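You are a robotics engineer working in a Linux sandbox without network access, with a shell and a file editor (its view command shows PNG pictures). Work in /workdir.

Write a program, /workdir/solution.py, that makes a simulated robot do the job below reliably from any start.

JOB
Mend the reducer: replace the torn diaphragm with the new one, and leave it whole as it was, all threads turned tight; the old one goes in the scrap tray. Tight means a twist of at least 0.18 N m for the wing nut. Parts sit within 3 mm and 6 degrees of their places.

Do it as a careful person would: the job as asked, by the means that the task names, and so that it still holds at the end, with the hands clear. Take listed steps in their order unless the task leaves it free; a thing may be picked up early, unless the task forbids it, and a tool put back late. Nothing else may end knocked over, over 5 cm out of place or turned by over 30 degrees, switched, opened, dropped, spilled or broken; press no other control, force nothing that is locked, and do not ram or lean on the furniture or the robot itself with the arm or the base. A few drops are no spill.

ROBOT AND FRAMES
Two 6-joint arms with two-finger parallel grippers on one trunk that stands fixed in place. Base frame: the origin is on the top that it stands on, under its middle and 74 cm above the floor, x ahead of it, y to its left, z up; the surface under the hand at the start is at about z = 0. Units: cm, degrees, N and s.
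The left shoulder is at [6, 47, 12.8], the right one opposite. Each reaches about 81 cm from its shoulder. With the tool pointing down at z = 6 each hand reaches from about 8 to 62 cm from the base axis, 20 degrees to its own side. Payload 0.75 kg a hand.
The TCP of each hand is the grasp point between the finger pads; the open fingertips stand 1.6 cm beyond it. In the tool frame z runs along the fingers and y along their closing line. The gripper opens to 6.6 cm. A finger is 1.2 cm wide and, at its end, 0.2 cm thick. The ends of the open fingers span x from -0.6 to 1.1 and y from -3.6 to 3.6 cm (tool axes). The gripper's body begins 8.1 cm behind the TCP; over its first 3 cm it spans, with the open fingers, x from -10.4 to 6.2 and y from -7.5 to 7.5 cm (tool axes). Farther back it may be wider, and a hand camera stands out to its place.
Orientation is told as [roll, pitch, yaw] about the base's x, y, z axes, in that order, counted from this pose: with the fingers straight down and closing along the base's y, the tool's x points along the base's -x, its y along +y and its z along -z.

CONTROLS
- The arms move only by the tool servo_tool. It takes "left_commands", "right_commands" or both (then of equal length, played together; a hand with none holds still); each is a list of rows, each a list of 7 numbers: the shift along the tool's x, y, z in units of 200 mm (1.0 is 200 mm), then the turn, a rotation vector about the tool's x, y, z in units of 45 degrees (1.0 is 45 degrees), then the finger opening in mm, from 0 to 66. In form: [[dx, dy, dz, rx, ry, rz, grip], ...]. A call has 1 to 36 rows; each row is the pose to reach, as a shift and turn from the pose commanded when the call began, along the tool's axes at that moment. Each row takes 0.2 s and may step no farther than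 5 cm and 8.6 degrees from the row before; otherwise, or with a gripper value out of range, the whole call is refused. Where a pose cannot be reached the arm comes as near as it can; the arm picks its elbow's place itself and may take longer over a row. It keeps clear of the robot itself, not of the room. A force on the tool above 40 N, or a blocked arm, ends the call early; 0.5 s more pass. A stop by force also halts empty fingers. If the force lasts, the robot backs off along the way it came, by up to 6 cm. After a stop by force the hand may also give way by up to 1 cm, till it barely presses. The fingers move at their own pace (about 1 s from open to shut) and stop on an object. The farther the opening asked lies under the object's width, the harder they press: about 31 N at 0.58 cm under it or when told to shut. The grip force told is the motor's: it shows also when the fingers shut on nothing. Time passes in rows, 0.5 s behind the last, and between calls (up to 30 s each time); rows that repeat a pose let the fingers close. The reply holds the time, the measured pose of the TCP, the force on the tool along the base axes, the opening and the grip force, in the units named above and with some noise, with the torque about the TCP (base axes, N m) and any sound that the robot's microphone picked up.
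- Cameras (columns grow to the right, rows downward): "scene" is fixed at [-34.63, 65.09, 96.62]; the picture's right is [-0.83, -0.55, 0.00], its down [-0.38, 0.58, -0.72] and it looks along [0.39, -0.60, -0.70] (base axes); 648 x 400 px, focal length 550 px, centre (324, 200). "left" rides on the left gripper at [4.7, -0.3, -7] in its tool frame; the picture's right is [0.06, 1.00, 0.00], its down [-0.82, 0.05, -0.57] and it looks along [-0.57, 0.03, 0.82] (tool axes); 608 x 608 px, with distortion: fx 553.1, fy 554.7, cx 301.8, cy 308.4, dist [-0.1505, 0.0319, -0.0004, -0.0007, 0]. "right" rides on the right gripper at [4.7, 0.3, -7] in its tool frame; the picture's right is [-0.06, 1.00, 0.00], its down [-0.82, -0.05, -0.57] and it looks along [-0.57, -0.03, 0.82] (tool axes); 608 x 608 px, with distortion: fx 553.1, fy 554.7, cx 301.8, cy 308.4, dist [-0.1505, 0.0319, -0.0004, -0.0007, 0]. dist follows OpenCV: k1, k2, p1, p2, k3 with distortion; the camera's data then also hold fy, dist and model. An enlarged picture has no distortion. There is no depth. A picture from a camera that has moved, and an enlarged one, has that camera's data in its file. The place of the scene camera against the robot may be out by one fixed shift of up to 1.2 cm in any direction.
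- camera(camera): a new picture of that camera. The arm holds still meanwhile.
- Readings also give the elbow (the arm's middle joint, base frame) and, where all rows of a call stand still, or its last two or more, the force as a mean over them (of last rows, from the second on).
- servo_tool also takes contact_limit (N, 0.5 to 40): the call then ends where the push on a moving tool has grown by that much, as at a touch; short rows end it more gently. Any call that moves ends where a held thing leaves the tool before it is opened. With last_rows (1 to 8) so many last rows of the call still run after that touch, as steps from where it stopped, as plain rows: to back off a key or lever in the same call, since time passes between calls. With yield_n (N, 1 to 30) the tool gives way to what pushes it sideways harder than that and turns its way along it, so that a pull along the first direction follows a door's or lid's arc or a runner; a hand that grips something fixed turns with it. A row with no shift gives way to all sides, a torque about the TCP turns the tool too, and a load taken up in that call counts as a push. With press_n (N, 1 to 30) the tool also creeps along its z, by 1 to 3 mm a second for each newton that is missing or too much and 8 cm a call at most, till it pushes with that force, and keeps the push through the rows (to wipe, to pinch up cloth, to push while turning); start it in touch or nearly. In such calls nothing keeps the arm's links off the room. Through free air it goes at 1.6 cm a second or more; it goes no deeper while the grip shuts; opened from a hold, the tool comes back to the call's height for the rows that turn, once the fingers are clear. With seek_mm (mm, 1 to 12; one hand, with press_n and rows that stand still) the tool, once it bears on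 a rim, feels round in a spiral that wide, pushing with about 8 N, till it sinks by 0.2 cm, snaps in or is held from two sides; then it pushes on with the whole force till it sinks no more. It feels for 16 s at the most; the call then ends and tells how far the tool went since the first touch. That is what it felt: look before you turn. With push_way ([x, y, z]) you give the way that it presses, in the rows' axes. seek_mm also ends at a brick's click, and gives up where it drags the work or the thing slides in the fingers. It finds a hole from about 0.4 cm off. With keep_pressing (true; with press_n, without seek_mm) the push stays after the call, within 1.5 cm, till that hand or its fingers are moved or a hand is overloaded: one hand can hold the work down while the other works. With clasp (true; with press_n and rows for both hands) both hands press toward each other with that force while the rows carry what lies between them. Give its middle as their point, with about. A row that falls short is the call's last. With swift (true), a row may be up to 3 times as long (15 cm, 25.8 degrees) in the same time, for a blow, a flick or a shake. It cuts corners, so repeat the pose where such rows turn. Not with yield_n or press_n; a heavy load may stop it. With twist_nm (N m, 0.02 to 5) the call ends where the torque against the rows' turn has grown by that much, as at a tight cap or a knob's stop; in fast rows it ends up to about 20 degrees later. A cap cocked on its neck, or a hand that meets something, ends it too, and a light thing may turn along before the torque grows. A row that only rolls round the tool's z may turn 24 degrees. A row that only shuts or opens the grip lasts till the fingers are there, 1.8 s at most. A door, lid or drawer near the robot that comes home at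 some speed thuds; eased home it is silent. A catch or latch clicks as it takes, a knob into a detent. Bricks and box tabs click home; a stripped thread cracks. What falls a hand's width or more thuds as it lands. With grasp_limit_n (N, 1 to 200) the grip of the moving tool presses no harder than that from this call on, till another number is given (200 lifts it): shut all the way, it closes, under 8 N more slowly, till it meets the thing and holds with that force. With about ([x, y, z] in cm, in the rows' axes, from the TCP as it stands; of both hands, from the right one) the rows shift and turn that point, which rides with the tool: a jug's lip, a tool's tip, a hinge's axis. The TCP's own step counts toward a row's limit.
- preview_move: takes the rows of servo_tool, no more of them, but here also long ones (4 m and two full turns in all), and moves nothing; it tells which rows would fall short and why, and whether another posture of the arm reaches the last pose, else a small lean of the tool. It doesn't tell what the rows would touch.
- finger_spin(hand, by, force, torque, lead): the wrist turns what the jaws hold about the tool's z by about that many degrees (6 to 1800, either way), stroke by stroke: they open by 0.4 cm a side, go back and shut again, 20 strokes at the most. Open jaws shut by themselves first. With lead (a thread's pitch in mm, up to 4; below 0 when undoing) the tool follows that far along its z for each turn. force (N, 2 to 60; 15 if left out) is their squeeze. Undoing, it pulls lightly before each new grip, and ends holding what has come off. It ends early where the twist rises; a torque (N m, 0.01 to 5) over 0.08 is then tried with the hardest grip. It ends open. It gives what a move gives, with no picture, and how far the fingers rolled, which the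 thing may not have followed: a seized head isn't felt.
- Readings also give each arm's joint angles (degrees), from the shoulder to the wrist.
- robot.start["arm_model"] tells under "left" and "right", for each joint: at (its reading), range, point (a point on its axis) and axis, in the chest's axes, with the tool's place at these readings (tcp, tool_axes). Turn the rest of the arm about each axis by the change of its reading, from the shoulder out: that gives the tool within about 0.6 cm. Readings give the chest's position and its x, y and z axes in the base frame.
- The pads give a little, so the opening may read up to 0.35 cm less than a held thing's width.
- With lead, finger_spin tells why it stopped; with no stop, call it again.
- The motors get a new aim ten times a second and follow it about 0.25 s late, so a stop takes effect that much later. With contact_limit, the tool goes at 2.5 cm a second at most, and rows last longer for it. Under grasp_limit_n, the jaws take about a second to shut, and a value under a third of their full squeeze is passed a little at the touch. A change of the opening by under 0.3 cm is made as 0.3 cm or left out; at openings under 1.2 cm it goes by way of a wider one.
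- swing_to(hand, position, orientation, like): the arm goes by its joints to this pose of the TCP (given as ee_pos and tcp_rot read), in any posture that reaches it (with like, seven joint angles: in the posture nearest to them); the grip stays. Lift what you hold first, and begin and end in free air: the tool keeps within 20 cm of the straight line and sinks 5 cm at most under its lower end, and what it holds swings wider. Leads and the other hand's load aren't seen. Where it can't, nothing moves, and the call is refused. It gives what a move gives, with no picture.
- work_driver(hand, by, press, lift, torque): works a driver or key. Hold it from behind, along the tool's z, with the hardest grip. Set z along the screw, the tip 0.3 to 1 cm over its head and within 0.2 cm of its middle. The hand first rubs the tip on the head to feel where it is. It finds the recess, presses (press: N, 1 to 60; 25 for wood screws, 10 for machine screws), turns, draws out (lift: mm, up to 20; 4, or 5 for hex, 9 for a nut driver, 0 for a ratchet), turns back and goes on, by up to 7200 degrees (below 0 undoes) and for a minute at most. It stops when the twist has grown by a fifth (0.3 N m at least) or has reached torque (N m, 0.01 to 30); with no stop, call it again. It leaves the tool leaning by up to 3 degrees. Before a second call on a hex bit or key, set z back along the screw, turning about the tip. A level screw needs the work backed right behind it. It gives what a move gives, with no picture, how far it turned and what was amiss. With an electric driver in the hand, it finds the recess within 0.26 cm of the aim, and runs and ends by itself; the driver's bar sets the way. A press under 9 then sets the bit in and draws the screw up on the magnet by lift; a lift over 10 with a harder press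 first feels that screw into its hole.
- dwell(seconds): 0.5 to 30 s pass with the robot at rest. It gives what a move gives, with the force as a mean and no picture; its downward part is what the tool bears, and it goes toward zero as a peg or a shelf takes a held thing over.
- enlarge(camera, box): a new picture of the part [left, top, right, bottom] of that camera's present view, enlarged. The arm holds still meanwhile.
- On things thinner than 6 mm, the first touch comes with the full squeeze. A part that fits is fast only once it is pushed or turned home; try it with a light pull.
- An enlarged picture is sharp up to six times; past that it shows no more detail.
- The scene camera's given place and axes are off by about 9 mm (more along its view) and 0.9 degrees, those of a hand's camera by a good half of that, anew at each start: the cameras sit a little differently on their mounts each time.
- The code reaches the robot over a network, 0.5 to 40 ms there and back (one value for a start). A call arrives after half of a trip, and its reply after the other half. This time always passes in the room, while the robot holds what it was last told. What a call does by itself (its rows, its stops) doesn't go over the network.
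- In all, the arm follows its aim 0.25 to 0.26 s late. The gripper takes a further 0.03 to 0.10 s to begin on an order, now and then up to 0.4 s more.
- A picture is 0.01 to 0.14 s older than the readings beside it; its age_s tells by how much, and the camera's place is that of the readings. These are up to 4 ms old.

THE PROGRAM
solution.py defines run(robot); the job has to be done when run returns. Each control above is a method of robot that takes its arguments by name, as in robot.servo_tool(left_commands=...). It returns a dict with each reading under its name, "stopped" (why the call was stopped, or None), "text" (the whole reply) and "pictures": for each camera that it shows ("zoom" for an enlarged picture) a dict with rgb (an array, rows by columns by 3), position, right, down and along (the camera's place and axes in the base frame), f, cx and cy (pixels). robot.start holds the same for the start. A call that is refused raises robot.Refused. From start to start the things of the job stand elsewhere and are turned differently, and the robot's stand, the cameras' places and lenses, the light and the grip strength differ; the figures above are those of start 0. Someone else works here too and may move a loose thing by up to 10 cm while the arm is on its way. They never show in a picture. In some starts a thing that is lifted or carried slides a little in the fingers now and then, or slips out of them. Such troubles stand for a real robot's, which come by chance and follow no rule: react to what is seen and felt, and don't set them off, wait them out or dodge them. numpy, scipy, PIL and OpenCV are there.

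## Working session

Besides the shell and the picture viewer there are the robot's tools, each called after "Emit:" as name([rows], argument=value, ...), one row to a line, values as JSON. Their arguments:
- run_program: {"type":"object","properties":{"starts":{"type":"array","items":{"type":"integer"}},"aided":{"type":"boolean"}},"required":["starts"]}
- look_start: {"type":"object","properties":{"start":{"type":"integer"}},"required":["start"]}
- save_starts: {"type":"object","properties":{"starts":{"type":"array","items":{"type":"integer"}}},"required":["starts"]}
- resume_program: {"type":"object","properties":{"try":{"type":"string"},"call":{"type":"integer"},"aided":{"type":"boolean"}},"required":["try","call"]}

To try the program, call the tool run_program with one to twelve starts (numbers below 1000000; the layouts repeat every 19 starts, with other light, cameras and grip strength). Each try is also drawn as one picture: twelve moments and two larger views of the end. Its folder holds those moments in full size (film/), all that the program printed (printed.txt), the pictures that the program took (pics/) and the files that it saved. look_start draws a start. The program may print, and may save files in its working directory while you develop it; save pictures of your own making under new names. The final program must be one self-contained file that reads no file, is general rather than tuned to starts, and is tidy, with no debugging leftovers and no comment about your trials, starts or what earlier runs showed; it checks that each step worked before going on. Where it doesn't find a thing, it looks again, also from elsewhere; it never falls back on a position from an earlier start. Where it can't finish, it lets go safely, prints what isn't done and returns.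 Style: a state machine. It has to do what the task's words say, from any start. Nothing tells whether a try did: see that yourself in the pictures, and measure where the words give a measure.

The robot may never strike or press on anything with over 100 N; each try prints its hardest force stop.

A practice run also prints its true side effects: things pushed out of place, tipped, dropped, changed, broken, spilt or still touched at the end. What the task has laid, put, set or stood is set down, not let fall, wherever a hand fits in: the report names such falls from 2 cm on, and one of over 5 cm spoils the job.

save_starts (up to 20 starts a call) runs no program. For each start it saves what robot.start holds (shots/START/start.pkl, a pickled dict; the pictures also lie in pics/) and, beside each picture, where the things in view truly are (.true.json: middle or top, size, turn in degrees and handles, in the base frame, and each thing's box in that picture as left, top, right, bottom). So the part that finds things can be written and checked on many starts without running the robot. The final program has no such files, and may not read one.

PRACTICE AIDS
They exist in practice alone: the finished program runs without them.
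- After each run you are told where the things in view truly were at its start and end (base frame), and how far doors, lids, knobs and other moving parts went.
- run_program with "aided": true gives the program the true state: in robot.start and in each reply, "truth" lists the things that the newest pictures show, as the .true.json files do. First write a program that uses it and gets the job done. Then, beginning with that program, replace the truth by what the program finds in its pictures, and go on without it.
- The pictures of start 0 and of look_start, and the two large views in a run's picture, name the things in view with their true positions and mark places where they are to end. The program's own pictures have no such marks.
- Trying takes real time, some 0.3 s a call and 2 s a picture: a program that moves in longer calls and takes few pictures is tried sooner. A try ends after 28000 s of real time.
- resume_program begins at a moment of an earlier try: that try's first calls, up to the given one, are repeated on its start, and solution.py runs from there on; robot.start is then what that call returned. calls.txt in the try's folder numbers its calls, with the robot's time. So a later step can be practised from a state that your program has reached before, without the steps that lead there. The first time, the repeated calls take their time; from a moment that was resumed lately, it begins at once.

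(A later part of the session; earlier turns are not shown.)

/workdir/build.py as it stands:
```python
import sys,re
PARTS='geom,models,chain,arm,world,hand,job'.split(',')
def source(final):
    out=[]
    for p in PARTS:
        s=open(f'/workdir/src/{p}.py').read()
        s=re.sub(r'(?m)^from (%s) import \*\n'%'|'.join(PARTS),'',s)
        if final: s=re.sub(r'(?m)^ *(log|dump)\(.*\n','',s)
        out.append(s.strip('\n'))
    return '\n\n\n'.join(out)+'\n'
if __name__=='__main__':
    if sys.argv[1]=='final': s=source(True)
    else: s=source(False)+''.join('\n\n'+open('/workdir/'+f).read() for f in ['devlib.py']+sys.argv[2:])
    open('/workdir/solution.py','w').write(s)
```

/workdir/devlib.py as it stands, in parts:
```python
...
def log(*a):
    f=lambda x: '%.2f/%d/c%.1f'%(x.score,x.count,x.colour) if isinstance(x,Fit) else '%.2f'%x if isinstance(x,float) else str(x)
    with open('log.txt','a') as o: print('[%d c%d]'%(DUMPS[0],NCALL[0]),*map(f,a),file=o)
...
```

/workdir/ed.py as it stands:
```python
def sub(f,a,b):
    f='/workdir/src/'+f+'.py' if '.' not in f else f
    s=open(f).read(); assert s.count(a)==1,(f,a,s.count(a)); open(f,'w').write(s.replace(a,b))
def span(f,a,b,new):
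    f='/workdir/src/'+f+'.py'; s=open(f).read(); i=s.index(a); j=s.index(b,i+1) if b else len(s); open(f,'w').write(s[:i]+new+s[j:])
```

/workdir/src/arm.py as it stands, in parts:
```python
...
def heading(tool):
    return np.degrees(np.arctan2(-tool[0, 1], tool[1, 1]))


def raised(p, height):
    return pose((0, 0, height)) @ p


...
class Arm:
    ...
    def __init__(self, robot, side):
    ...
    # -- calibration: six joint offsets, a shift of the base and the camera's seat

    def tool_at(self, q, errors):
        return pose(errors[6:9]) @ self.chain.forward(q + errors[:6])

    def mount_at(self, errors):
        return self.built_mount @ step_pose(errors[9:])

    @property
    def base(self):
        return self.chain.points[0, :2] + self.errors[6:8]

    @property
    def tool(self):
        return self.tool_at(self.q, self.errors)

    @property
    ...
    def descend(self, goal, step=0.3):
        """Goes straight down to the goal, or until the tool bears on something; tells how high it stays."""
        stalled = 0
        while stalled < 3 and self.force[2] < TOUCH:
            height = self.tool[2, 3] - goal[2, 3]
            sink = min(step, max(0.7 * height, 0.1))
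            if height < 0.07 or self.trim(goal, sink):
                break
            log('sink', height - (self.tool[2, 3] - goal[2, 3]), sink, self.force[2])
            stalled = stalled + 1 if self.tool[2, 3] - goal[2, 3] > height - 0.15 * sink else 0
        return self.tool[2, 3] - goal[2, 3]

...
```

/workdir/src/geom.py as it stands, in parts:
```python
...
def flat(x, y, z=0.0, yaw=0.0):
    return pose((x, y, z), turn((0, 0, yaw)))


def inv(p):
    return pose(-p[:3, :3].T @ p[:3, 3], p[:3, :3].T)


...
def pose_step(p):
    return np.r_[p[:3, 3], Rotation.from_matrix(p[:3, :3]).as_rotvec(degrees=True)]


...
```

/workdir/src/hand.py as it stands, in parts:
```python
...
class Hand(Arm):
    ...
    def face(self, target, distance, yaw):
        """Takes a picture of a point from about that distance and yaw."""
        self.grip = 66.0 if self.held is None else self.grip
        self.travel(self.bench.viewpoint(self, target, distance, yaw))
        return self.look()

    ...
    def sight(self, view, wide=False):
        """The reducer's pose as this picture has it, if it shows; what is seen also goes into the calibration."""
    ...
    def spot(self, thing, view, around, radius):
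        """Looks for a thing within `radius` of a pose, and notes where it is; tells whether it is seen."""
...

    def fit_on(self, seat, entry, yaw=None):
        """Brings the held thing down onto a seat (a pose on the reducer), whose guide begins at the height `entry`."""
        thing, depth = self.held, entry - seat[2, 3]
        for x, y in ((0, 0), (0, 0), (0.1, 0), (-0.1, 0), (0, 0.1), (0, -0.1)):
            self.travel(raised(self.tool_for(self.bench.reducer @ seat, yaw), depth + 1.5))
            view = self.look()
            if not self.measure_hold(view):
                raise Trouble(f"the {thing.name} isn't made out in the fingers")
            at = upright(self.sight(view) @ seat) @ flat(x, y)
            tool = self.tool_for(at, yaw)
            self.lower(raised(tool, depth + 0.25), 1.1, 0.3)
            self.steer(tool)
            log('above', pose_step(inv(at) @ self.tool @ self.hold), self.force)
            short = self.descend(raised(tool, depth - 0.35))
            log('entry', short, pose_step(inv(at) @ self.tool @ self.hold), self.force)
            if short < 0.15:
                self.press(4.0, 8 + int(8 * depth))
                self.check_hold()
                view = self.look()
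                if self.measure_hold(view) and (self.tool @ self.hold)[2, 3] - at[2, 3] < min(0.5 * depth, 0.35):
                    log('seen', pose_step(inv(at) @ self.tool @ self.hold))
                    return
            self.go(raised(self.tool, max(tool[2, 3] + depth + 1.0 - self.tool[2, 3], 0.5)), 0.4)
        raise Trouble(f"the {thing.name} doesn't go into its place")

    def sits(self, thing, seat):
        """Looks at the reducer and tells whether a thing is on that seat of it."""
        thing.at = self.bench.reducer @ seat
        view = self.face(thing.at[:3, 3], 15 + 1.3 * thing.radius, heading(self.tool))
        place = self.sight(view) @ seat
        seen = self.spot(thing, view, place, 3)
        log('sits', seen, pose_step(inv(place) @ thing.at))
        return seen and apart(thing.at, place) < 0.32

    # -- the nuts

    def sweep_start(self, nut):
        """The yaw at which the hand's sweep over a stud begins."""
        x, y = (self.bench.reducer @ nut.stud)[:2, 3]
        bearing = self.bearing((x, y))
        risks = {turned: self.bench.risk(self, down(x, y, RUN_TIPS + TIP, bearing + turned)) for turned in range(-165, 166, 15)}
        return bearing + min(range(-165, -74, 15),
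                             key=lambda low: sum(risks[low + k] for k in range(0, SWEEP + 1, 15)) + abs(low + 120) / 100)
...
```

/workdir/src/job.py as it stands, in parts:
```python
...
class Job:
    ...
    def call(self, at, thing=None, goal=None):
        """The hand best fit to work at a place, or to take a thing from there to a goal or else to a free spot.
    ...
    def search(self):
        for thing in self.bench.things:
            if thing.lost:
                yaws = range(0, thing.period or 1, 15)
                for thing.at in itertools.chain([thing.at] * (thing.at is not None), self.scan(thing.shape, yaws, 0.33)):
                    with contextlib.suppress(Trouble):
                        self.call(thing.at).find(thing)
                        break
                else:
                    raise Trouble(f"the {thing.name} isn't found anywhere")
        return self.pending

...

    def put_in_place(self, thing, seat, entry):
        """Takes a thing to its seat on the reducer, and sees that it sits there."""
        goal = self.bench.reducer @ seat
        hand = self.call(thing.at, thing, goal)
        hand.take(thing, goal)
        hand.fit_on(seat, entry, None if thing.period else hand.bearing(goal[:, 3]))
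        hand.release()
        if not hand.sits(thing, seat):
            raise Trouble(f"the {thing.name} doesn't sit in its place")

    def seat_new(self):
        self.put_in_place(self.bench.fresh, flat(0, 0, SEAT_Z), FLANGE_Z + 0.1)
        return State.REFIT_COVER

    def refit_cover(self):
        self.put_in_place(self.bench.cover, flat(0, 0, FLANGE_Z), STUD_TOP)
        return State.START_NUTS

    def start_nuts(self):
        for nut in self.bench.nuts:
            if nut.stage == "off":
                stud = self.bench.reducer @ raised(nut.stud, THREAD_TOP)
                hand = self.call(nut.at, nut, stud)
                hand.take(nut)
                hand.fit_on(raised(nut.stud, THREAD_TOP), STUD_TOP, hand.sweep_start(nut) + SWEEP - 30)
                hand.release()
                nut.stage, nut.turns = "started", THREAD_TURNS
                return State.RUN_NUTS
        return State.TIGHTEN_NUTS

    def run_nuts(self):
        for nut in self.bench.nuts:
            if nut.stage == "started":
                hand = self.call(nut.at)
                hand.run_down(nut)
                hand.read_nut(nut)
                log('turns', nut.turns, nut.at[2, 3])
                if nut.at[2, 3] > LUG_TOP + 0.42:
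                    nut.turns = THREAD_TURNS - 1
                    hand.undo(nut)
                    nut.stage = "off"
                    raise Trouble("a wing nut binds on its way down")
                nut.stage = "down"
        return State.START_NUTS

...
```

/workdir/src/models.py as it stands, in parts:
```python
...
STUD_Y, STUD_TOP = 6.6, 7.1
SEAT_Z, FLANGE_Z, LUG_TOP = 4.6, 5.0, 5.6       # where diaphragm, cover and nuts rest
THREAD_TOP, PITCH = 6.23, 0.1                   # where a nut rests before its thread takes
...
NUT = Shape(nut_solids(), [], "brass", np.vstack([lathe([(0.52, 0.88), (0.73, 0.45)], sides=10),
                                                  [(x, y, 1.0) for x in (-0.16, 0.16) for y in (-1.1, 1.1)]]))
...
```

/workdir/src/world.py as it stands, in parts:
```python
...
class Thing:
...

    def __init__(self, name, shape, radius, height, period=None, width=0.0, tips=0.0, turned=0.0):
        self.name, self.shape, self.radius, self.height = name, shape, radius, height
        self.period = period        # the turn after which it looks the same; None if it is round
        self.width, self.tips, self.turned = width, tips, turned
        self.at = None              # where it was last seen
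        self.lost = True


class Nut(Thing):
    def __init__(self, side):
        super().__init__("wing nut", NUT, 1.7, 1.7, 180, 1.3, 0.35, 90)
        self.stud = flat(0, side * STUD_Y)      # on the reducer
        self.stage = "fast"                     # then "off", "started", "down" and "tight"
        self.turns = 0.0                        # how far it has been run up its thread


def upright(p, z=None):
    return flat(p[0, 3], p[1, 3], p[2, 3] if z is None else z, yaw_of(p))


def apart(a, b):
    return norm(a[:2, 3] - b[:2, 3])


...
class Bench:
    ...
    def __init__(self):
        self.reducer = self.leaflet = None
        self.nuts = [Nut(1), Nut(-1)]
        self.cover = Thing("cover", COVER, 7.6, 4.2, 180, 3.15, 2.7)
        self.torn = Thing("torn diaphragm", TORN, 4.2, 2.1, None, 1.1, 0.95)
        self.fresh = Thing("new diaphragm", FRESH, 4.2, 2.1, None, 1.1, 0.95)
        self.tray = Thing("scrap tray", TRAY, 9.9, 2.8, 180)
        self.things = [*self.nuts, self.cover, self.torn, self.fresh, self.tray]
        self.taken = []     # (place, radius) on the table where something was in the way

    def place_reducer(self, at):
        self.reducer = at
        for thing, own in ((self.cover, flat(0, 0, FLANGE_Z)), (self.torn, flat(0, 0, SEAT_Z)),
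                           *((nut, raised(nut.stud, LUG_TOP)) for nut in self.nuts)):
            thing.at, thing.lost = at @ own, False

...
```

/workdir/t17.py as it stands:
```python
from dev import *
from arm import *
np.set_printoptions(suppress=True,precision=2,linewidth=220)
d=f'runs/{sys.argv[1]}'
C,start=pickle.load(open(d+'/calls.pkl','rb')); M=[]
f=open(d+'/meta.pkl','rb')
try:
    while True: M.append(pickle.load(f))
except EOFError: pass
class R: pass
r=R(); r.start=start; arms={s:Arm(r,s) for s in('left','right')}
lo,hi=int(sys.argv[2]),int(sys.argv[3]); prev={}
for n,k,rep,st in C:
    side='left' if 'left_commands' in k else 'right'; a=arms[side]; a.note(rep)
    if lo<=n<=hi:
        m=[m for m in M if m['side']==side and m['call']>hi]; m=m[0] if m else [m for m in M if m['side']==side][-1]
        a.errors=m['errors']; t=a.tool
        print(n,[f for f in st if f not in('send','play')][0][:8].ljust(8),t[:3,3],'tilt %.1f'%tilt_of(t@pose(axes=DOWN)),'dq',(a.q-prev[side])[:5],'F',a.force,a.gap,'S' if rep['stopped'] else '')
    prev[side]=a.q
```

```bash
cd /workdir && for r in 035_start21 035_start23 035_start26 035_start27 035_start28; do echo == $r; grep -E "TROUBLE|entry|sits|turns" runs/$r/log.txt | cut -c1-100; done; cat runs/035_*/log.txt | grep " sink " | awk '{f=$6; b=int(f+20)-20; n[b]++; if ($4<0.3*$5) s[b]++} END{for(b in n) print b,n[b],s[b]+0}' | sort -n | tr '\n' ';'
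```

```text
== 035_start21
[45 c342] entry 0.05 [ 0.02  0.09  0.2   0.01 -0.02 33.1 ] [-0.4  1.4  2. ]
[48 c349] sits True [ 0.05 -0.02  0.02 -0.11 -0.15 -1.52]
[53 c376] entry -0.02 [-0.1   0.1   1.73  0.28  0.38 -0.05] [ 0.2 -0.3  2.2]
[56 c383] sits True [-0.04  0.1   0.    0.01 -0.03 -0.15]
[61 c410] entry -0.12 [  0.    -0.01   0.4    0.38   0.12 -60.55] [ 0.5 -1.5  4. ]
[66 c480] turns 0.09 5.72
[71 c510] entry -0.05 [ -0.03   0.04   0.47   0.06   0.55 -97.73] [-0.2 -0.6  3.7]
[76 c581] turns 0.08 5.82
== 035_start23
[45 c341] entry -0.09 [-0.07  0.03  0.06  0.29  0.04 44.32] [ 3.4 -5.2 11.6]
[48 c348] sits True [-0.08  0.08  0.02 -0.11 -0.07 -0.79]
[53 c374] entry 0.01 [-0.08  0.04  1.76  0.72  0.91  0.16] [ 1.9 -1.2  2.6]
[56 c381] sits True [-0.06 -0.11  0.01 -0.01 -0.03 -0.02]
[61 c409] entry 0.02 [ -0.07  -0.06   0.54  -0.49   0.03 -51.44] [ 0.3 -1.3  2.7]
[66 c478] turns 0.25 5.76
[71 c509] entry -0.01 [  0.     0.04   0.51  -0.05   0.25 -61.35] [-0.3  1.3  2.7]
[76 c587] turns 0.08 5.75
== 035_start26
[44 c341] entry -0.04 [ 0.02  0.    0.11 -0.14  0.05 19.51] [-0.5 -2.3  3.6]
[47 c348] sits True [-0.02  0.06  0.02 -0.17 -0.02  0.04]
[52 c374] entry -0.24 [-0.01  0.16  1.51  0.9   0.19  0.35] [-0.4 -2.6  1.3]
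[55 c381] sits True [-0.    0.12  0.   -0.02 -0.04 -0.82]
[60 c412] entry -0.02 [ -0.04   0.08   0.5   -0.35   0.38 -75.8 ] [-1.1 -0.3  3.3]
[65 c480] turns 0.26 5.74
[70 c509] entry -0.05 [ 0.05 -0.06  0.47 -0.08  0.12 49.02] [-0.3 -0.9  2.9]
[75 c580] turns 0.09 5.78
== 035_start27
[34 c282] TROUBLE the cover slipped out of the fingers
[47 c351] entry -0.06 [-0.04  0.12  0.09  0.02  0.58 40.94] [-0.6 -4.9  5.8]
[50 c358] sits True [-0.    0.09  0.02 -0.16 -0.09 -0.32]
[52 c362] TROUBLE the cover is no longer where it was
[57 c391] entry -0.08 [-0.02  0.06  1.67  0.98  0.25  0.27] [-0.8  0.9  0.5]
[60 c398] sits True [-0.09  0.08  0.01 -0.01  0.06 -0.13]
[65 c425] entry 0.37 [ -0.04  -0.12   0.89  -0.54  -0.28 -94.2 ] [ 0.3 -4.   9.5]
[67 c437] entry 0.02 [ -0.04   0.01   0.54   0.01  -0.18 -94.15] [ 0.  -2.9  4.1]
[72 c507] turns 0.25 5.76
[77 c537] entry 0.03 [ 0.03 -0.03  0.55  0.56 -0.48 70.07] [0.7 3.  4. ]
[82 c611] turns 0.08 5.49
== 035_start28
[44 c346] entry -0.02 [ 0.01 -0.03  0.13 -0.04 -0.15 30.58] [-0.5 -0.9  1.5]
[47 c353] sits True [ 0.04 -0.08  0.   -0.13 -0.05 -0.27]
[52 c380] entry -0.12 [-0.06  0.13  1.63  1.09  0.69 -0.15] [ 1.8 -2.2  2. ]
[55 c387] sits True [-0.05 -0.    0.01  0.01 -0.05 -0.21]
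[60 c414] entry 0.05 [ -0.02   0.06   0.57   0.17   0.4  -70.56] [ 0.4 -2.1  4.4]
[65 c483] turns 0.09 5.72
[70 c511] entry 0.41 [-0.03  0.11  0.93  0.27  0.16 84.33] [ 1.5  7.  13.8]
[72 c523] entry 0.43 [-0.02  0.03  0.95 -0.05 -0.47 85.94] [1.1 2.6 8.1]
[74 c533] entry 0.02 [-0.08 -0.04  0.54 -0.17  1.29 86.52] [-1.3 -1.8  3.8]
[79 c602] turns 0.27 5.70
-1 2 0;0 4 0;1 22 0;2 80 0;3 236 2;4 171 2;5 19 0;6 2 0;8 2 0;9 3 0;10 2 0;11 1 0;12 1 0;13 6 1;15 3 3;16 1 1;17 2 1;18 3 2;
```

```bash
cd /workdir && for r in 031_start12 031_start6 032_start12 032_start6 034_start8; do echo == $r; grep -B1 -A2 "left the tool" runs/$r/log.txt | grep -v sink | cut -c1-150 | head -8; done; python3 t17.py 035_start25 255 259;  python3 t17.py 035_start27 277 284; python3 t17.py 032_start4 492 497
```

```text
== 031_start12
[31 c290] hold cover 0.72/542/c0.8 [ 0.09  0.   -4.46  0.08 -0.62 -0.08] 3.15
[32 c293] STOPPED stopped in row 6 (left hand): the held thing left the tool; the commanded pose is now the measured one
[32 c293] TROUBLE the cover slipped out of the fingers
[32 c293] ===== RECOVER
--
[65 c587] stroke -175 [14.88  7.84  8.25] 0.05 1.22 None
[65 c593] STOPPED stopped in row 13 (left hand): the held thing left the tool; the commanded pose is now the measured one
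[65 c593] stroke -138 [15.04  7.93  8.47] 0.02 0.68 stopped in row 13 (left hand): the held thing left the tool; the commanded pose is now the measure
== 031_start6
[37 c251] stroke 24 [14.72 15.72  8.36] -0.12 0.75 None
[37 c258] STOPPED stopped in row 3 (left hand): the held thing left the tool; the commanded pose is now the measured one
[37 c258] stroke -142 [14.61 15.75  8.34] -0.02 0.85 stopped in row 3 (left hand): the held thing left the tool; the commanded pose is now the measure
[37 c259] stroke 24 [14.59 15.8   8.35] 0.01 0.90 None
[37 c266] stroke 23 [14.48 15.7   8.23] -0.01 1.23 None
== 032_start12
[26 c216] stroke 24 [15.21  7.89  8.43] -0.05 0.73 None
[26 c223] STOPPED stopped in row 2 (left hand): the held thing left the tool; the commanded pose is now the measured one
[26 c224] stroke 23 [15.18  7.98  8.42] -0.08 0.81 None
[26 c232] stroke 23 [15.01  7.82  8.31] -0.01 1.22 None
== 032_start6
[65 c617] stroke -134 [14.55  2.42  8.07] 0.05 1.23 None
[65 c624] STOPPED stopped in row 12 (left hand): the held thing left the tool; the commanded pose is now the measured one
[65 c624] stroke -84 [14.51  2.39  8.47] 0.04 0.72 stopped in row 12 (left hand): the held thing left the tool; the commanded pose is now the measured
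[65 c625] stroke -134 [14.43  2.41  8.44] 0.04 0.70 None
[65 c633] stroke -134 [14.58  2.46  8.24] 0.06 1.23 None
[65 c638] STOPPED stopped in row 12 (left hand): the held thing left the tool; the commanded pose is now the measured one
[65 c638] stroke -32 [14.52  2.42  8.37] 0.06 0.68 stopped in row 12 (left hand): the held thing left the tool; the commanded pose is now the measured
[65 c639] stroke -134 [14.51  2.47  8.35] 0.07 0.70 None
== 034_start8
[78 c613] stroke 46 [20.58 -7.23  8.37] 0.12 1.52 stopped in row 18 (right hand): the torque grew by
[78 c614] STOPPED stopped in row 4 (right hand): the held thing left the tool; the commanded pose is now the measured one
[78 c617]    truth wing nut [ 19.5  -7.6   6.5 -89.    0. ]
[78 c617] sight right 0.64/552/c0.3 [ 0.02  0.   -0.08 -0.57 -0.55 -0.38]
255 set_grip [14.61  8.88  9.38] tilt 0.5 dq [ 0.01 -0.05  0.04  0.11 -0.08] F [ 0.32 -1.74  0.  ] 3.15 
256 move     [14.65  8.85 12.23] tilt 0.5 dq [ 0.14 -1.62 -3.58 -0.41  5.57] F [ 0.2  0.7 -7.7] 3.15 
258 move     [14.57  8.82 17.55] tilt 0.3 dq [ 0.17 -2.4  -7.21 -0.07  9.48] F [ 0.5 -0.8  0.4] 0.0 S
259 move     [ 8.44  8.48 15.52] tilt 0.1 dq [ 9.06 -0.24  4.27 -0.03 -4.52] F [ 0.5 -2.3  3.9] 6.61 
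277 set_grip [18.18 -1.85  9.34] tilt 0.4 dq [-0.   -0.05  0.1   0.01 -0.13] F [ 2.6  -9.54  4.54] 3.16 
278 move     [18.24 -1.9  12.82] tilt 0.3 dq [-0.1  -1.44 -4.28  0.14  5.13] F [ 0.6  0.3 -6.4] 3.16 
280 move     [12.87 12.47 13.24] tilt 0.9 dq [  1.43 -29.95  43.07  -0.09 -13.78] F [  3.3 -10.2   0.2] 3.16 
281 move     [-0.69 18.2  12.46] tilt 0.5 dq [ 24.18 -11.44  14.32  -0.3   -2.22] F [-1.1 -7.7 -0.9] 3.16 
282 move     [-0.81 17.95  8.  ] tilt 1.1 dq [ 0.43  4.21  5.09 -0.47 -9.74] F [ 0.8  0.6 -1.1] 0.0 S
283 relax    [-0.78 17.91  8.  ] tilt 1.1 dq [-0.12 -0.   -0.    0.08 -0.1 ] F [-1.33 -4.19 -0.36] 0.0 
284 set_grip [-0.78 17.89  8.01] tilt 1.2 dq [-0.01 -0.08  0.05 -0.   -0.13] F [-1.32 -5.59 -0.17] 1.01 
492 set_grip [29.12  9.88  7.12] tilt 11.9 dq [-0.   -0.01 -0.02  0.01 -0.23] F [-0.06 -0.42 -0.39] 1.15 
493 move     [29.07  9.87 10.6 ] tilt 11.9 dq [ 0.01 -0.09 -6.5   0.11  6.62] F [ -5.1 -15.4  -4.8] 1.15 
495 move     [29.43 -7.93 10.82] tilt 11.7 dq [ -8.36 -35.63  59.25  -0.82 -23.39] F [-0.9 -1.8 -2.4] 0.0 S
496 relax    [29.43 -7.94 10.82] tilt 11.7 dq [-0.01 -0.01  0.01 -0.    0.  ] F [0.03 0.25 0.49] 0.0 
497 set_grip [29.43 -7.93 10.82] tilt 11.7 dq [ 0.01  0.01 -0.01  0.   -0.  ] F [-0.46 -1.14 -0.26] 1.0 
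```

```bash
cd /workdir && python3 - <<'E'
from ed import *
sub('world','''    def __init__(self, name, shape, radius, height, period=None, width=0.0, tips=0.0, turned=0.0):
        self.name, self.shape, self.radius, self.height = name, shape, radius, height
''','''    def __init__(self, name, shape, radius, height, period=None, seat=None, width=0.0, tips=0.0, turned=0.0):
        self.name, self.shape, self.radius, self.height = name, shape, radius, height
        self.seat = seat            # its pose on the reducer, as it is laid on
''')
sub('world','''        super().__init__("wing nut", NUT, 1.7, 1.7, 180, 1.3, 0.35, 90)
''','''        super().__init__("wing nut", NUT, 1.7, 1.7, 180, flat(0, side * STUD_Y, THREAD_TOP), 1.3, 0.35, 90)
''')
sub('world','180, 3.15, 2.7)','180, flat(0, 0, FLANGE_Z), 3.15, 2.7)')
sub('world','TORN, 4.2, 2.1, None, 1.1','TORN, 4.2, 2.1, None, flat(0, 0, SEAT_Z), 1.1')
sub('world','FRESH, 4.2, 2.1, None, 1.1','FRESH, 4.2, 2.1, None, flat(0, 0, SEAT_Z), 1.1')
span('world','        for thing, own in ((self.cover','    @property','''        for thing in (self.cover, self.torn, *self.nuts):
            thing.at, thing.lost = at @ (raised(thing.stud, LUG_TOP) if thing in self.nuts else thing.seat), False

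    def resting_places(self, thing):
        """Where a lost thing may have come to rest: on its seat, if it was over that, or on the table."""
        if thing.at is None:
            return []
        seats = [] if thing.seat is None else [self.reducer @ thing.seat]
        return [seat for seat in seats if apart(seat, thing.at) < 3] + [upright(thing.at, 0.0)]

''')
sub('job','''itertools.chain([thing.at] * (thing.at is not None), self.scan''','''itertools.chain(self.bench.resting_places(thing), self.scan''')
sub('job','''    def put_in_place(self, thing, seat, entry):''','''    def put_in_place(self, thing, entry):''')
sub('job','goal = self.bench.reducer @ seat','goal = self.bench.reducer @ thing.seat')
sub('job','hand.fit_on(seat, entry,','hand.fit_on(entry,')
sub('job','hand.sits(thing, seat)','hand.sits(thing)')
sub('job','self.bench.fresh, flat(0, 0, SEAT_Z), ','self.bench.fresh, ')
sub('job','self.bench.cover, flat(0, 0, FLANGE_Z), ','self.bench.cover, ')
sub('job','''                stud = self.bench.reducer @ raised(nut.stud, THREAD_TOP)
                hand = self.call(nut.at, nut, stud)
''','''                hand = self.call(nut.at, nut, self.bench.reducer @ nut.seat)
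''')
sub('job','hand.fit_on(raised(nut.stud, THREAD_TOP), STUD_TOP','hand.fit_on(STUD_TOP')
sub('job','if nut.at[2, 3] > LUG_TOP + 0.42:','if nut.at[2, 3] > LUG_TOP + (0.25 if nut.turns > 1.5 else 0.45):')
sub('hand','''    def fit_on(self, seat, entry, yaw=None):
        """Brings the held thing down onto a seat (a pose on the reducer), whose guide begins at the height `entry`."""
        thing, depth = self.held, entry - seat[2, 3]
''','''    def fit_on(self, entry, yaw=None):
        """Brings the held thing down onto its seat, whose guide begins at the height `entry`."""
        thing, seat = self.held, self.held.seat
        depth = entry - seat[2, 3]
''')
span('hand','    def sits(self','    # -- the nuts','''    def sits(self, thing):
        """Looks at the reducer and tells whether a thing is on its seat."""
        thing.at = self.bench.reducer @ thing.seat
        view = self.face(thing.at[:3, 3], 15 + 1.3 * thing.radius, heading(self.tool))
        place = self.sight(view) @ thing.seat
        seen = self.spot(thing, view, place, 3)
        log('sits', seen, pose_step(inv(place) @ thing.at))
        return seen and apart(thing.at, place) < 0.32

''')
sub('arm',"            log('sink', height - (self.tool[2, 3] - goal[2, 3]), sink, self.force[2])\n","")
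E
python3 build.py dev && python3 -c "import solution"
```

```text
(no output)
```

Emit:
run_program(starts=[25,29,30,31,33,34,35,36,37,38,43,47])

```text
start 25: the program ran to its end; ended at 1114 s after 629 calls; force stops 0; side effects: none; picture: runs/036_start25/film.png
truly, at the start (base frame, cm): new diaphragm middle [15.1, 29.3, 1.1], turned -70.0 degrees; reducer cover middle [14.5, 9.0, 7.1], turned -90.0 degrees; wing nut middle [14.5, 15.6, 6.5], turned -90.0 degrees; wing nut middle [14.5, 2.4, 6.5], turned -90.0 degrees; scrap top [14.5, -22.0, 0.4], turned -90.0 degrees; leaflet middle [35.1, 20.7, 13.3], turned -90.0 degrees; scrap tray middle [14.5, -22.0, 1.4], turned -90.0 degrees
truly, at the end (base frame, cm): reducer cover middle [14.6, 9.0, 7.1], turned -90.0 degrees; wing nut middle [14.5, 15.6, 6.5], turned -4.0 degrees; wing nut middle [14.5, 2.4, 6.5], turned -147.0 degrees; torn diaphragm middle [14.4, -21.8, 1.5], turned -130.0 degrees; scrap top [14.5, -22.0, 0.4], turned -90.0 degrees; leaflet middle [35.1, 20.7, 13.3], turned -90.0 degrees; white spirit bottle middle [52.0, 68.0, 12.2], turned -100.0 degrees; scrap tray middle [14.5, -22.0, 1.4], turned -90.0 degrees
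The reducer is mended.

start 29: the program ran to its end; ended at 1164 s after 642 calls; force stops 0; side effects: none; picture: runs/036_start29/film.png
truly, at the start (base frame, cm): new diaphragm middle [6.6, 29.2, 1.1], turned -64.0 degrees; reducer cover middle [24.5, 4.0, 7.1], turned -90.0 degrees; wing nut middle [24.5, 10.6, 6.5], turned -90.0 degrees; wing nut middle [24.5, -2.6, 6.5], turned -90.0 degrees; scrap top [24.5, -27.0, 0.4], turned -90.0 degrees; leaflet middle [50.2, 12.3, 13.3], turned -85.0 degrees; scrap tray middle [24.5, -27.0, 1.4], turned -90.0 degrees
truly, at the end (base frame, cm): reducer cover middle [24.5, 3.9, 7.1], turned -89.0 degrees; wing nut middle [24.5, 10.6, 6.5], turned -176.0 degrees; wing nut middle [24.5, -2.6, 6.5], turned -100.0 degrees; torn diaphragm middle [24.5, -27.0, 1.5], turned -142.0 degrees; scrap top [24.5, -27.0, 0.4], turned -90.0 degrees; scrap tray middle [24.5, -27.0, 1.4], turned -90.0 degrees
The reducer is mended.

start 30: the program ran to its end; ended at 1220 s after 672 calls; force stops 0; side effects: none; picture: runs/036_start30/film.png
truly, at the start (base frame, cm): new diaphragm middle [24.8, 20.5, 1.1], turned 86.0 degrees; reducer cover middle [14.5, 4.0, 7.1], turned -90.0 degrees; wing nut middle [14.5, 10.6, 6.5], turned -90.0 degrees; wing nut middle [14.5, -2.6, 6.5], turned -90.0 degrees; scrap top [14.5, -27.0, 0.4], turned -90.0 degrees; leaflet middle [46.7, 5.8, 13.3], turned -84.0 degrees; scrap tray middle [14.5, -27.0, 1.4], turned -90.0 degrees
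truly, at the end (base frame, cm): reducer cover middle [14.6, 3.9, 7.1], turned -90.0 degrees; wing nut middle [14.5, 10.6, 6.5], turned -8.0 degrees; wing nut middle [14.5, -2.6, 6.5], turned -122.0 degrees; torn diaphragm middle [14.4, -26.9, 1.5], turned -70.0 degrees; scrap top [14.5, -27.0, 0.4], turned -90.0 degrees; scrap tray middle [14.5, -27.0, 1.4], turned -90.0 degrees
The reducer is mended.

start 31: the program ran to its end; ended at 1138 s after 637 calls; force stops 0; side effects: none; picture: runs/036_start31/film.png
truly, at the start (base frame, cm): new diaphragm middle [13.7, 29.5, 1.1], turned 57.0 degrees; reducer cover middle [14.5, 14.0, 7.1], turned -90.0 degrees; wing nut middle [14.5, 7.4, 6.5], turned -90.0 degrees; scrap top [14.5, -17.0, 0.4], turned -90.0 degrees; white spirit bottle middle [52.0, 73.0, 12.2], turned -100.0 degrees; scrap tray middle [14.5, -17.0, 1.4], turned -90.0 degrees
truly, at the end (base frame, cm): reducer cover middle [14.4, 14.1, 7.1], turned 90.0 degrees; wing nut middle [14.5, 20.6, 6.5], turned 0.0 degrees; wing nut middle [14.5, 7.4, 6.5], turned -71.0 degrees; torn diaphragm middle [14.4, -16.9, 1.5], turned -98.0 degrees; scrap top [14.5, -17.0, 0.4], turned -90.0 degrees; lid middle [52.0, 73.0, 23.6], turned -100.0 degrees; white spirit bottle middle [52.0, 73.0, 12.2], turned -100.0 degrees; scrap tray middle [14.5, -17.0, 1.4], turned -90.0 degrees
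Trouble in the step 'put the cover back': the cover is no longer where it was
The reducer is mended.

start 33: the program ran to its end; ended at 1197 s after 648 calls; force stops 0; side effects: none; picture: runs/036_start33/film.png
truly, at the start (base frame, cm): new diaphragm middle [16.0, 19.6, 1.1], turned -42.0 degrees; reducer cover middle [14.5, 4.0, 7.1], turned -90.0 degrees; wing nut middle [14.5, 10.6, 6.5], turned -90.0 degrees; wing nut middle [14.5, -2.6, 6.5], turned -90.0 degrees; scrap top [14.5, -27.0, 0.4], turned -90.0 degrees; leaflet middle [36.6, 13.5, 13.3], turned -87.0 degrees; scrap tray middle [14.5, -27.0, 1.4], turned -90.0 degrees
truly, at the end (base frame, cm): reducer cover middle [14.5, 3.9, 7.1], turned -90.0 degrees; wing nut middle [14.5, 10.6, 6.5], turned -64.0 degrees; wing nut middle [14.5, -2.6, 6.5], turned -81.0 degrees; torn diaphragm middle [14.7, -27.0, 1.5], turned -74.0 degrees; scrap top [14.5, -27.0, 0.4], turned -90.0 degrees; scrap tray middle [14.5, -27.0, 1.4], turned -90.0 degrees; leaflet middle [38.5, 15.5, 13.3], turned -83.0 degrees
The reducer is mended.

start 34: the program ran to its end; ended at 632 s after 350 calls; force stops 0; side effects: none; picture: runs/036_start34/film.png
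truly, at the start (base frame, cm): new diaphragm middle [13.1, 19.7, 1.1], turned -45.0 degrees; reducer cover middle [29.5, 9.0, 7.1], turned -90.0 degrees; wing nut middle [29.5, 15.6, 6.5], turned -90.0 degrees; wing nut middle [29.5, 2.4, 6.5], turned -90.0 degrees; scrap top [29.5, -22.0, 0.4], turned -90.0 degrees; leaflet middle [54.6, 16.1, 13.3], turned -88.0 degrees; scrap tray middle [29.5, -22.0, 1.4], turned -90.0 degrees
truly, at the end (base frame, cm): new diaphragm middle [13.1, 19.7, 1.1], turned -45.0 degrees; reducer cover middle [34.8, 52.7, 2.1], turned -79.0 degrees; wing nut middle [14.3, 6.6, 0.9], turned 145.0 degrees; wing nut middle [30.5, 24.6, 0.9], turned 159.0 degrees; torn diaphragm middle [34.7, -58.2, 1.1], turned 130.0 degrees; scrap top [29.5, -21.9, 0.4], turned -90.0 degrees; scrap tray middle [29.5, -21.9, 1.4], turned -90.0 degrees
Trouble in the step 'put the torn diaphragm in the scrap tray': the torn diaphragm meets something on its way down
Trouble in the step 'get clear after a trouble': the torn diaphragm meets something on its way down
Trouble in the step 'get clear after a trouble': the torn diaphragm meets something on its way down
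Trouble in the step 'get clear after a trouble': the torn diaphragm meets something on its way down
Trouble in the step 'get clear after a trouble': the torn diaphragm meets something on its way down
Trouble in the step 'get clear after a trouble': the torn diaphragm meets something on its way down
Trouble in the step 'get clear after a trouble': the torn diaphragm meets something on its way down
Not done: put the torn diaphragm in the scrap tray; seat the new diaphragm; put the cover back; put the wing nuts on their studs; run the wing nuts down; turn the wing nuts tight

start 35: the program ran to its end; ended at 1200 s after 663 calls; force stops 0; side effects: none; picture: runs/036_start35/film.png
truly, at the start (base frame, cm): new diaphragm middle [10.1, 29.4, 1.1], turned -5.0 degrees; reducer cover middle [14.5, 4.0, 7.1], turned -90.0 degrees; wing nut middle [14.5, 10.6, 6.5], turned -90.0 degrees; wing nut middle [14.5, -2.6, 6.5], turned -90.0 degrees; scrap top [14.5, -27.0, 0.4], turned -90.0 degrees; leaflet middle [37.9, 0.6, 13.3], turned -95.0 degrees; scrap tray middle [14.5, -27.0, 1.4], turned -90.0 degrees
truly, at the end (base frame, cm): reducer cover middle [14.5, 3.9, 7.1], turned -90.0 degrees; wing nut middle [14.5, 10.6, 6.5], turned -61.0 degrees; wing nut middle [14.5, -2.6, 6.5], turned -59.0 degrees; torn diaphragm middle [14.6, -27.0, 1.5], turned -133.0 degrees; scrap top [14.5, -27.0, 0.4], turned -90.0 degrees; white spirit bottle middle [52.0, 63.0, 12.2], turned -100.0 degrees; scrap tray middle [14.5, -27.0, 1.4], turned -90.0 degrees
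The reducer is mended.

start 36: the program ran to its end; ended at 1188 s after 648 calls; force stops 0; side effects: none; picture: runs/036_start36/film.png
truly, at the start (base frame, cm): new diaphragm middle [7.3, 24.4, 1.1], turned -42.0 degrees; reducer cover middle [14.5, 4.0, 7.1], turned -90.0 degrees; wing nut middle [14.5, 10.6, 6.5], turned -90.0 degrees; wing nut middle [14.5, -2.6, 6.5], turned -90.0 degrees; scrap top [14.5, -27.0, 0.4], turned -90.0 degrees; leaflet middle [38.1, 14.8, 13.3], turned -81.0 degrees; scrap tray middle [14.5, -27.0, 1.4], turned -90.0 degrees
truly, at the end (base frame, cm): reducer cover middle [14.5, 4.1, 7.1], turned -90.0 degrees; wing nut middle [14.5, 10.6, 6.5], turned -15.0 degrees; wing nut middle [14.5, -2.6, 6.5], turned -96.0 degrees; torn diaphragm middle [14.6, -27.0, 1.5], turned -58.0 degrees; scrap top [14.5, -27.0, 0.4], turned -90.0 degrees; scrap tray middle [14.5, -27.0, 1.4], turned -90.0 degrees; leaflet middle [38.1, 14.8, 13.3], turned -81.0 degrees
The reducer is mended.

start 37: the program ran to its end; ended at 1137 s after 652 calls; force stops 0; side effects: none; picture: runs/036_start37/film.png
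truly, at the start (base frame, cm): new diaphragm middle [15.0, 24.3, 1.1], turned 11.0 degrees; reducer cover middle [19.5, 9.0, 7.1], turned -90.0 degrees; wing nut middle [19.5, 15.6, 6.5], turned -90.0 degrees; wing nut middle [19.5, 2.4, 6.5], turned -90.0 degrees; scrap top [19.5, -22.0, 0.4], turned -90.0 degrees; leaflet middle [44.5, 7.0, 13.3], turned -87.0 degrees; scrap tray middle [19.5, -22.0, 1.4], turned -90.0 degrees
truly, at the end (base frame, cm): reducer cover middle [19.6, 8.9, 7.1], turned -90.0 degrees; wing nut middle [19.5, 15.6, 6.5], turned -3.0 degrees; wing nut middle [19.5, 2.4, 6.5], turned -27.0 degrees; torn diaphragm middle [19.6, -21.6, 1.5], turned -119.0 degrees; scrap top [19.5, -22.0, 0.4], turned -90.0 degrees; scrap tray middle [19.5, -22.0, 1.4], turned -90.0 degrees
The reducer is mended.

start 38: the program ran to its end; ended at 1211 s after 682 calls; force stops 0; side effects: none; picture: runs/036_start38/film.png
truly, at the start (base frame, cm): new diaphragm middle [22.4, 20.3, 1.1], turned 78.0 degrees; reducer cover middle [14.5, 4.0, 7.1], turned -90.0 degrees; wing nut middle [14.5, 10.6, 6.5], turned -90.0 degrees; wing nut middle [14.5, -2.6, 6.5], turned -90.0 degrees; scrap top [14.5, -27.0, 0.4], turned -90.0 degrees; leaflet middle [43.0, -0.9, 13.3], turned -89.0 degrees; scrap tray middle [14.5, -27.0, 1.4], turned -90.0 degrees
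truly, at the end (base frame, cm): reducer cover middle [14.5, 4.0, 7.1], turned -90.0 degrees; wing nut middle [14.5, 10.6, 6.5], turned -26.0 degrees; wing nut middle [14.5, -2.6, 6.5], turned -95.0 degrees; torn diaphragm middle [14.4, -26.8, 1.5], turned -133.0 degrees; scrap top [14.5, -27.0, 0.4], turned -90.0 degrees; scrap tray middle [14.5, -27.0, 1.4], turned -90.0 degrees
The reducer is mended.

start 43: the program ran to its end; ended at 1140 s after 646 calls; force stops 0; side effects: none; picture: runs/036_start43/film.png
truly, at the start (base frame, cm): new diaphragm middle [23.4, 15.8, 1.1], turned -150.0 degrees; reducer cover middle [24.5, -6.0, 7.1], turned -90.0 degrees; wing nut middle [24.5, 0.6, 6.5], turned -90.0 degrees; wing nut middle [24.5, -12.6, 6.5], turned -90.0 degrees; scrap top [24.5, -37.0, 0.4], turned -90.0 degrees; leaflet middle [52.2, -2.9, 13.3], turned -76.0 degrees; scrap tray middle [24.5, -37.0, 1.4], turned -90.0 degrees
truly, at the end (base frame, cm): reducer cover middle [24.5, -6.0, 7.1], turned -90.0 degrees; wing nut middle [24.5, 0.6, 6.5], turned 177.0 degrees; wing nut middle [24.5, -12.6, 6.5], turned -64.0 degrees; torn diaphragm middle [24.5, -37.0, 1.5], turned -172.0 degrees; scrap top [24.5, -37.0, 0.4], turned -90.0 degrees; scrap tray middle [24.5, -37.0, 1.4], turned -90.0 degrees
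The reducer is mended.

start 47: the program ran to its end; ended at 1224 s after 670 calls; force stops 0; side effects: none; picture: runs/036_start47/film.png
truly, at the start (base frame, cm): new diaphragm middle [7.3, 22.7, 1.1], turned 133.0 degrees; reducer cover middle [19.5, 4.0, 7.1], turned -90.0 degrees; wing nut middle [19.5, 10.6, 6.5], turned -90.0 degrees; wing nut middle [19.5, -2.6, 6.5], turned -90.0 degrees; scrap top [19.5, -27.0, 0.4], turned -90.0 degrees; leaflet middle [38.3, -5.7, 13.3], turned -91.0 degrees; scrap tray middle [19.5, -27.0, 1.4], turned -90.0 degrees
truly, at the end (base frame, cm): reducer cover middle [19.5, 4.1, 7.1], turned -90.0 degrees; wing nut middle [19.5, 10.6, 6.5], turned -5.0 degrees; wing nut middle [19.5, -2.6, 6.5], turned -84.0 degrees; torn diaphragm middle [19.5, -27.1, 1.5], turned -139.0 degrees; scrap top [19.5, -27.0, 0.4], turned -90.0 degrees; scrap tray middle [19.5, -27.0, 1.4], turned -90.0 degrees
Trouble in the step 'seat the new diaphragm': the new diaphragm is no longer where it was
The reducer is mended.
```

```bash
cd /workdir; sed -n '/SCRAP_TORN/,$p' runs/036_start34/log.txt | cut -c1-150 | head -30; grep -E "cover" runs/036_start31/log.txt | cut -c1-140
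```

```text
[32 c286] ===== SCRAP_TORN
[32 c289] spot scrap tray 0.80/619/c1.0 [ 28.   -20.53   0.07  -0.23  -0.     0.65]
[33 c291] spot torn diaphragm 0.72/401/c0.9 [27.36 10.5   4.58 -0.08 -0.08  2.17]
[34 c293] spot torn diaphragm 0.55/433/c0.9 [27.38 10.48  4.59  0.11 -0.05  3.1 ]
[35 c303] hold torn diaphragm 0.58/517/c0.9 [ -0.21   0.03  -2.5   -6.14  10.78 -64.32] 1.17
[36 c307] hold torn diaphragm 0.10/479/c0.1 [ -0.66   0.08  -2.44  -6.37  12.89 -64.51] 1.11
[37 c307] hold torn diaphragm 0.10/457/c0.0 [  0.44   0.04  -2.41   7.66 -12.23 -64.62] 1.11
[38 c313] set down torn diaphragm 1.51 [-0.2  0.1 10.9]
[38 c313] TROUBLE the torn diaphragm meets something on its way down
[38 c313] ===== RECOVER
[38 c317] hold torn diaphragm 0.06/444/c1.0 [ -0.86  -0.14  -2.81  -5.35  11.66 -64.99] 0.84
[39 c317] hold torn diaphragm 0.07/390/c0.8 [  0.16  -0.09  -2.93   8.13 -11.72 -65.08] 0.84
[40 c318] set down torn diaphragm 1.49 [-0.2 -1.6  8.8]
[40 c318] TROUBLE the torn diaphragm meets something on its way down
[40 c318] ===== RECOVER
[40 c320] hold torn diaphragm 0.05/445/c0.9 [ -0.83   0.2   -2.37  -7.88   9.02 -64.03] 0.85
[41 c320] hold torn diaphragm 0.05/432/c0.9 [  0.78   0.05  -2.39   7.41 -10.7  -64.33] 0.85
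[42 c322] set down torn diaphragm 1.26 [-0.4 -2.7 12.9]
[42 c322] TROUBLE the torn diaphragm meets something on its way down
[42 c322] ===== RECOVER
[42 c326] hold torn diaphragm 0.05/543/c0.9 [  0.26  -0.18  -2.57  -7.83   6.86 -63.91] 0.84
[43 c326] hold torn diaphragm 0.06/418/c0.9 [  0.99   0.14  -2.48   8.33  -9.17 -63.92] 0.84
[44 c327] set down torn diaphragm 1.37 [-0.4  0.7  8.3]
[44 c327] TROUBLE the torn diaphragm meets something on its way down
[44 c327] ===== RECOVER
[44 c329] hold torn diaphragm 0.07/445/c0.9 [ -0.66  -0.15  -2.76  -5.8   11.59 -65.01] 0.82
[45 c329] hold torn diaphragm 0.05/443/c0.9 [ -1.1   -0.15  -2.7  -12.06  21.44 -64.92] 0.82
[46 c331] set down torn diaphragm 1.33 [-2.4 -3.   7.8]
[46 c331] TROUBLE the torn diaphragm meets something on its way down
[46 c331] ===== RECOVER
[28 c236] spot cover 0.60/441/c0.4 [13.33 16.2   5.   -0.01 -0.   -1.97]
[29 c238] spot cover 0.64/516/c0.6 [13.35 16.23  4.99  0.04 -0.06 -1.96]
[30 c249] hold cover 0.71/529/c0.8 [-0.03 -0.   -4.36  0.07 -0.53 -0.19] 3.14
[31 c253] hold cover 0.74/537/c0.7 [-0.03 -0.   -4.61  0.13 -0.43 -0.72] 3.14
[32 c257] set down cover 0.12 [-0.1 -0.1  8.4]
[47 c330] spot cover 0.72/418/c0.9 [ 39.04  43.82   0.05  -0.02  -0.12 -11.01]
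[48 c332] spot cover 0.04/517/c0.5 [ 38.14  43.61   0.05  -0.    -0.01 -10.92]
[49 c332] TROUBLE the cover is no longer where it was
[49 c337] spot cover 0.14/350/c0.8 [ 32.66  46.48   0.05  -0.     0.   -10.46]
[50 c339] spot cover 0.60/269/c1.0 [31.95 46.33  0.05  0.01 -0.11 82.93]
[51 c341] spot cover 0.70/442/c0.9 [31.95 46.34  0.04  0.11 -0.07 -3.59]
[52 c343] spot cover 0.68/527/c0.7 [ 31.98  46.3    0.08  -0.18  -0.27 176.39]
[53 c354] hold cover 0.72/531/c0.8 [  0.13  -0.01  -4.36  -0.97   0.04 179.93] 3.14
[54 c358] hold cover 0.71/537/c0.6 [  0.14  -0.01  -4.36  -0.89   0.05 179.94] 3.14
[56 c367] hold cover 0.68/536/c0.7 [  0.13   0.02  -4.34  -1.12  -0.87 179.92] 3.14
[58 c372] spot cover 0.72/445/c1.0 [13.27 16.3   5.02 -0.03  0.04 -2.33]
```

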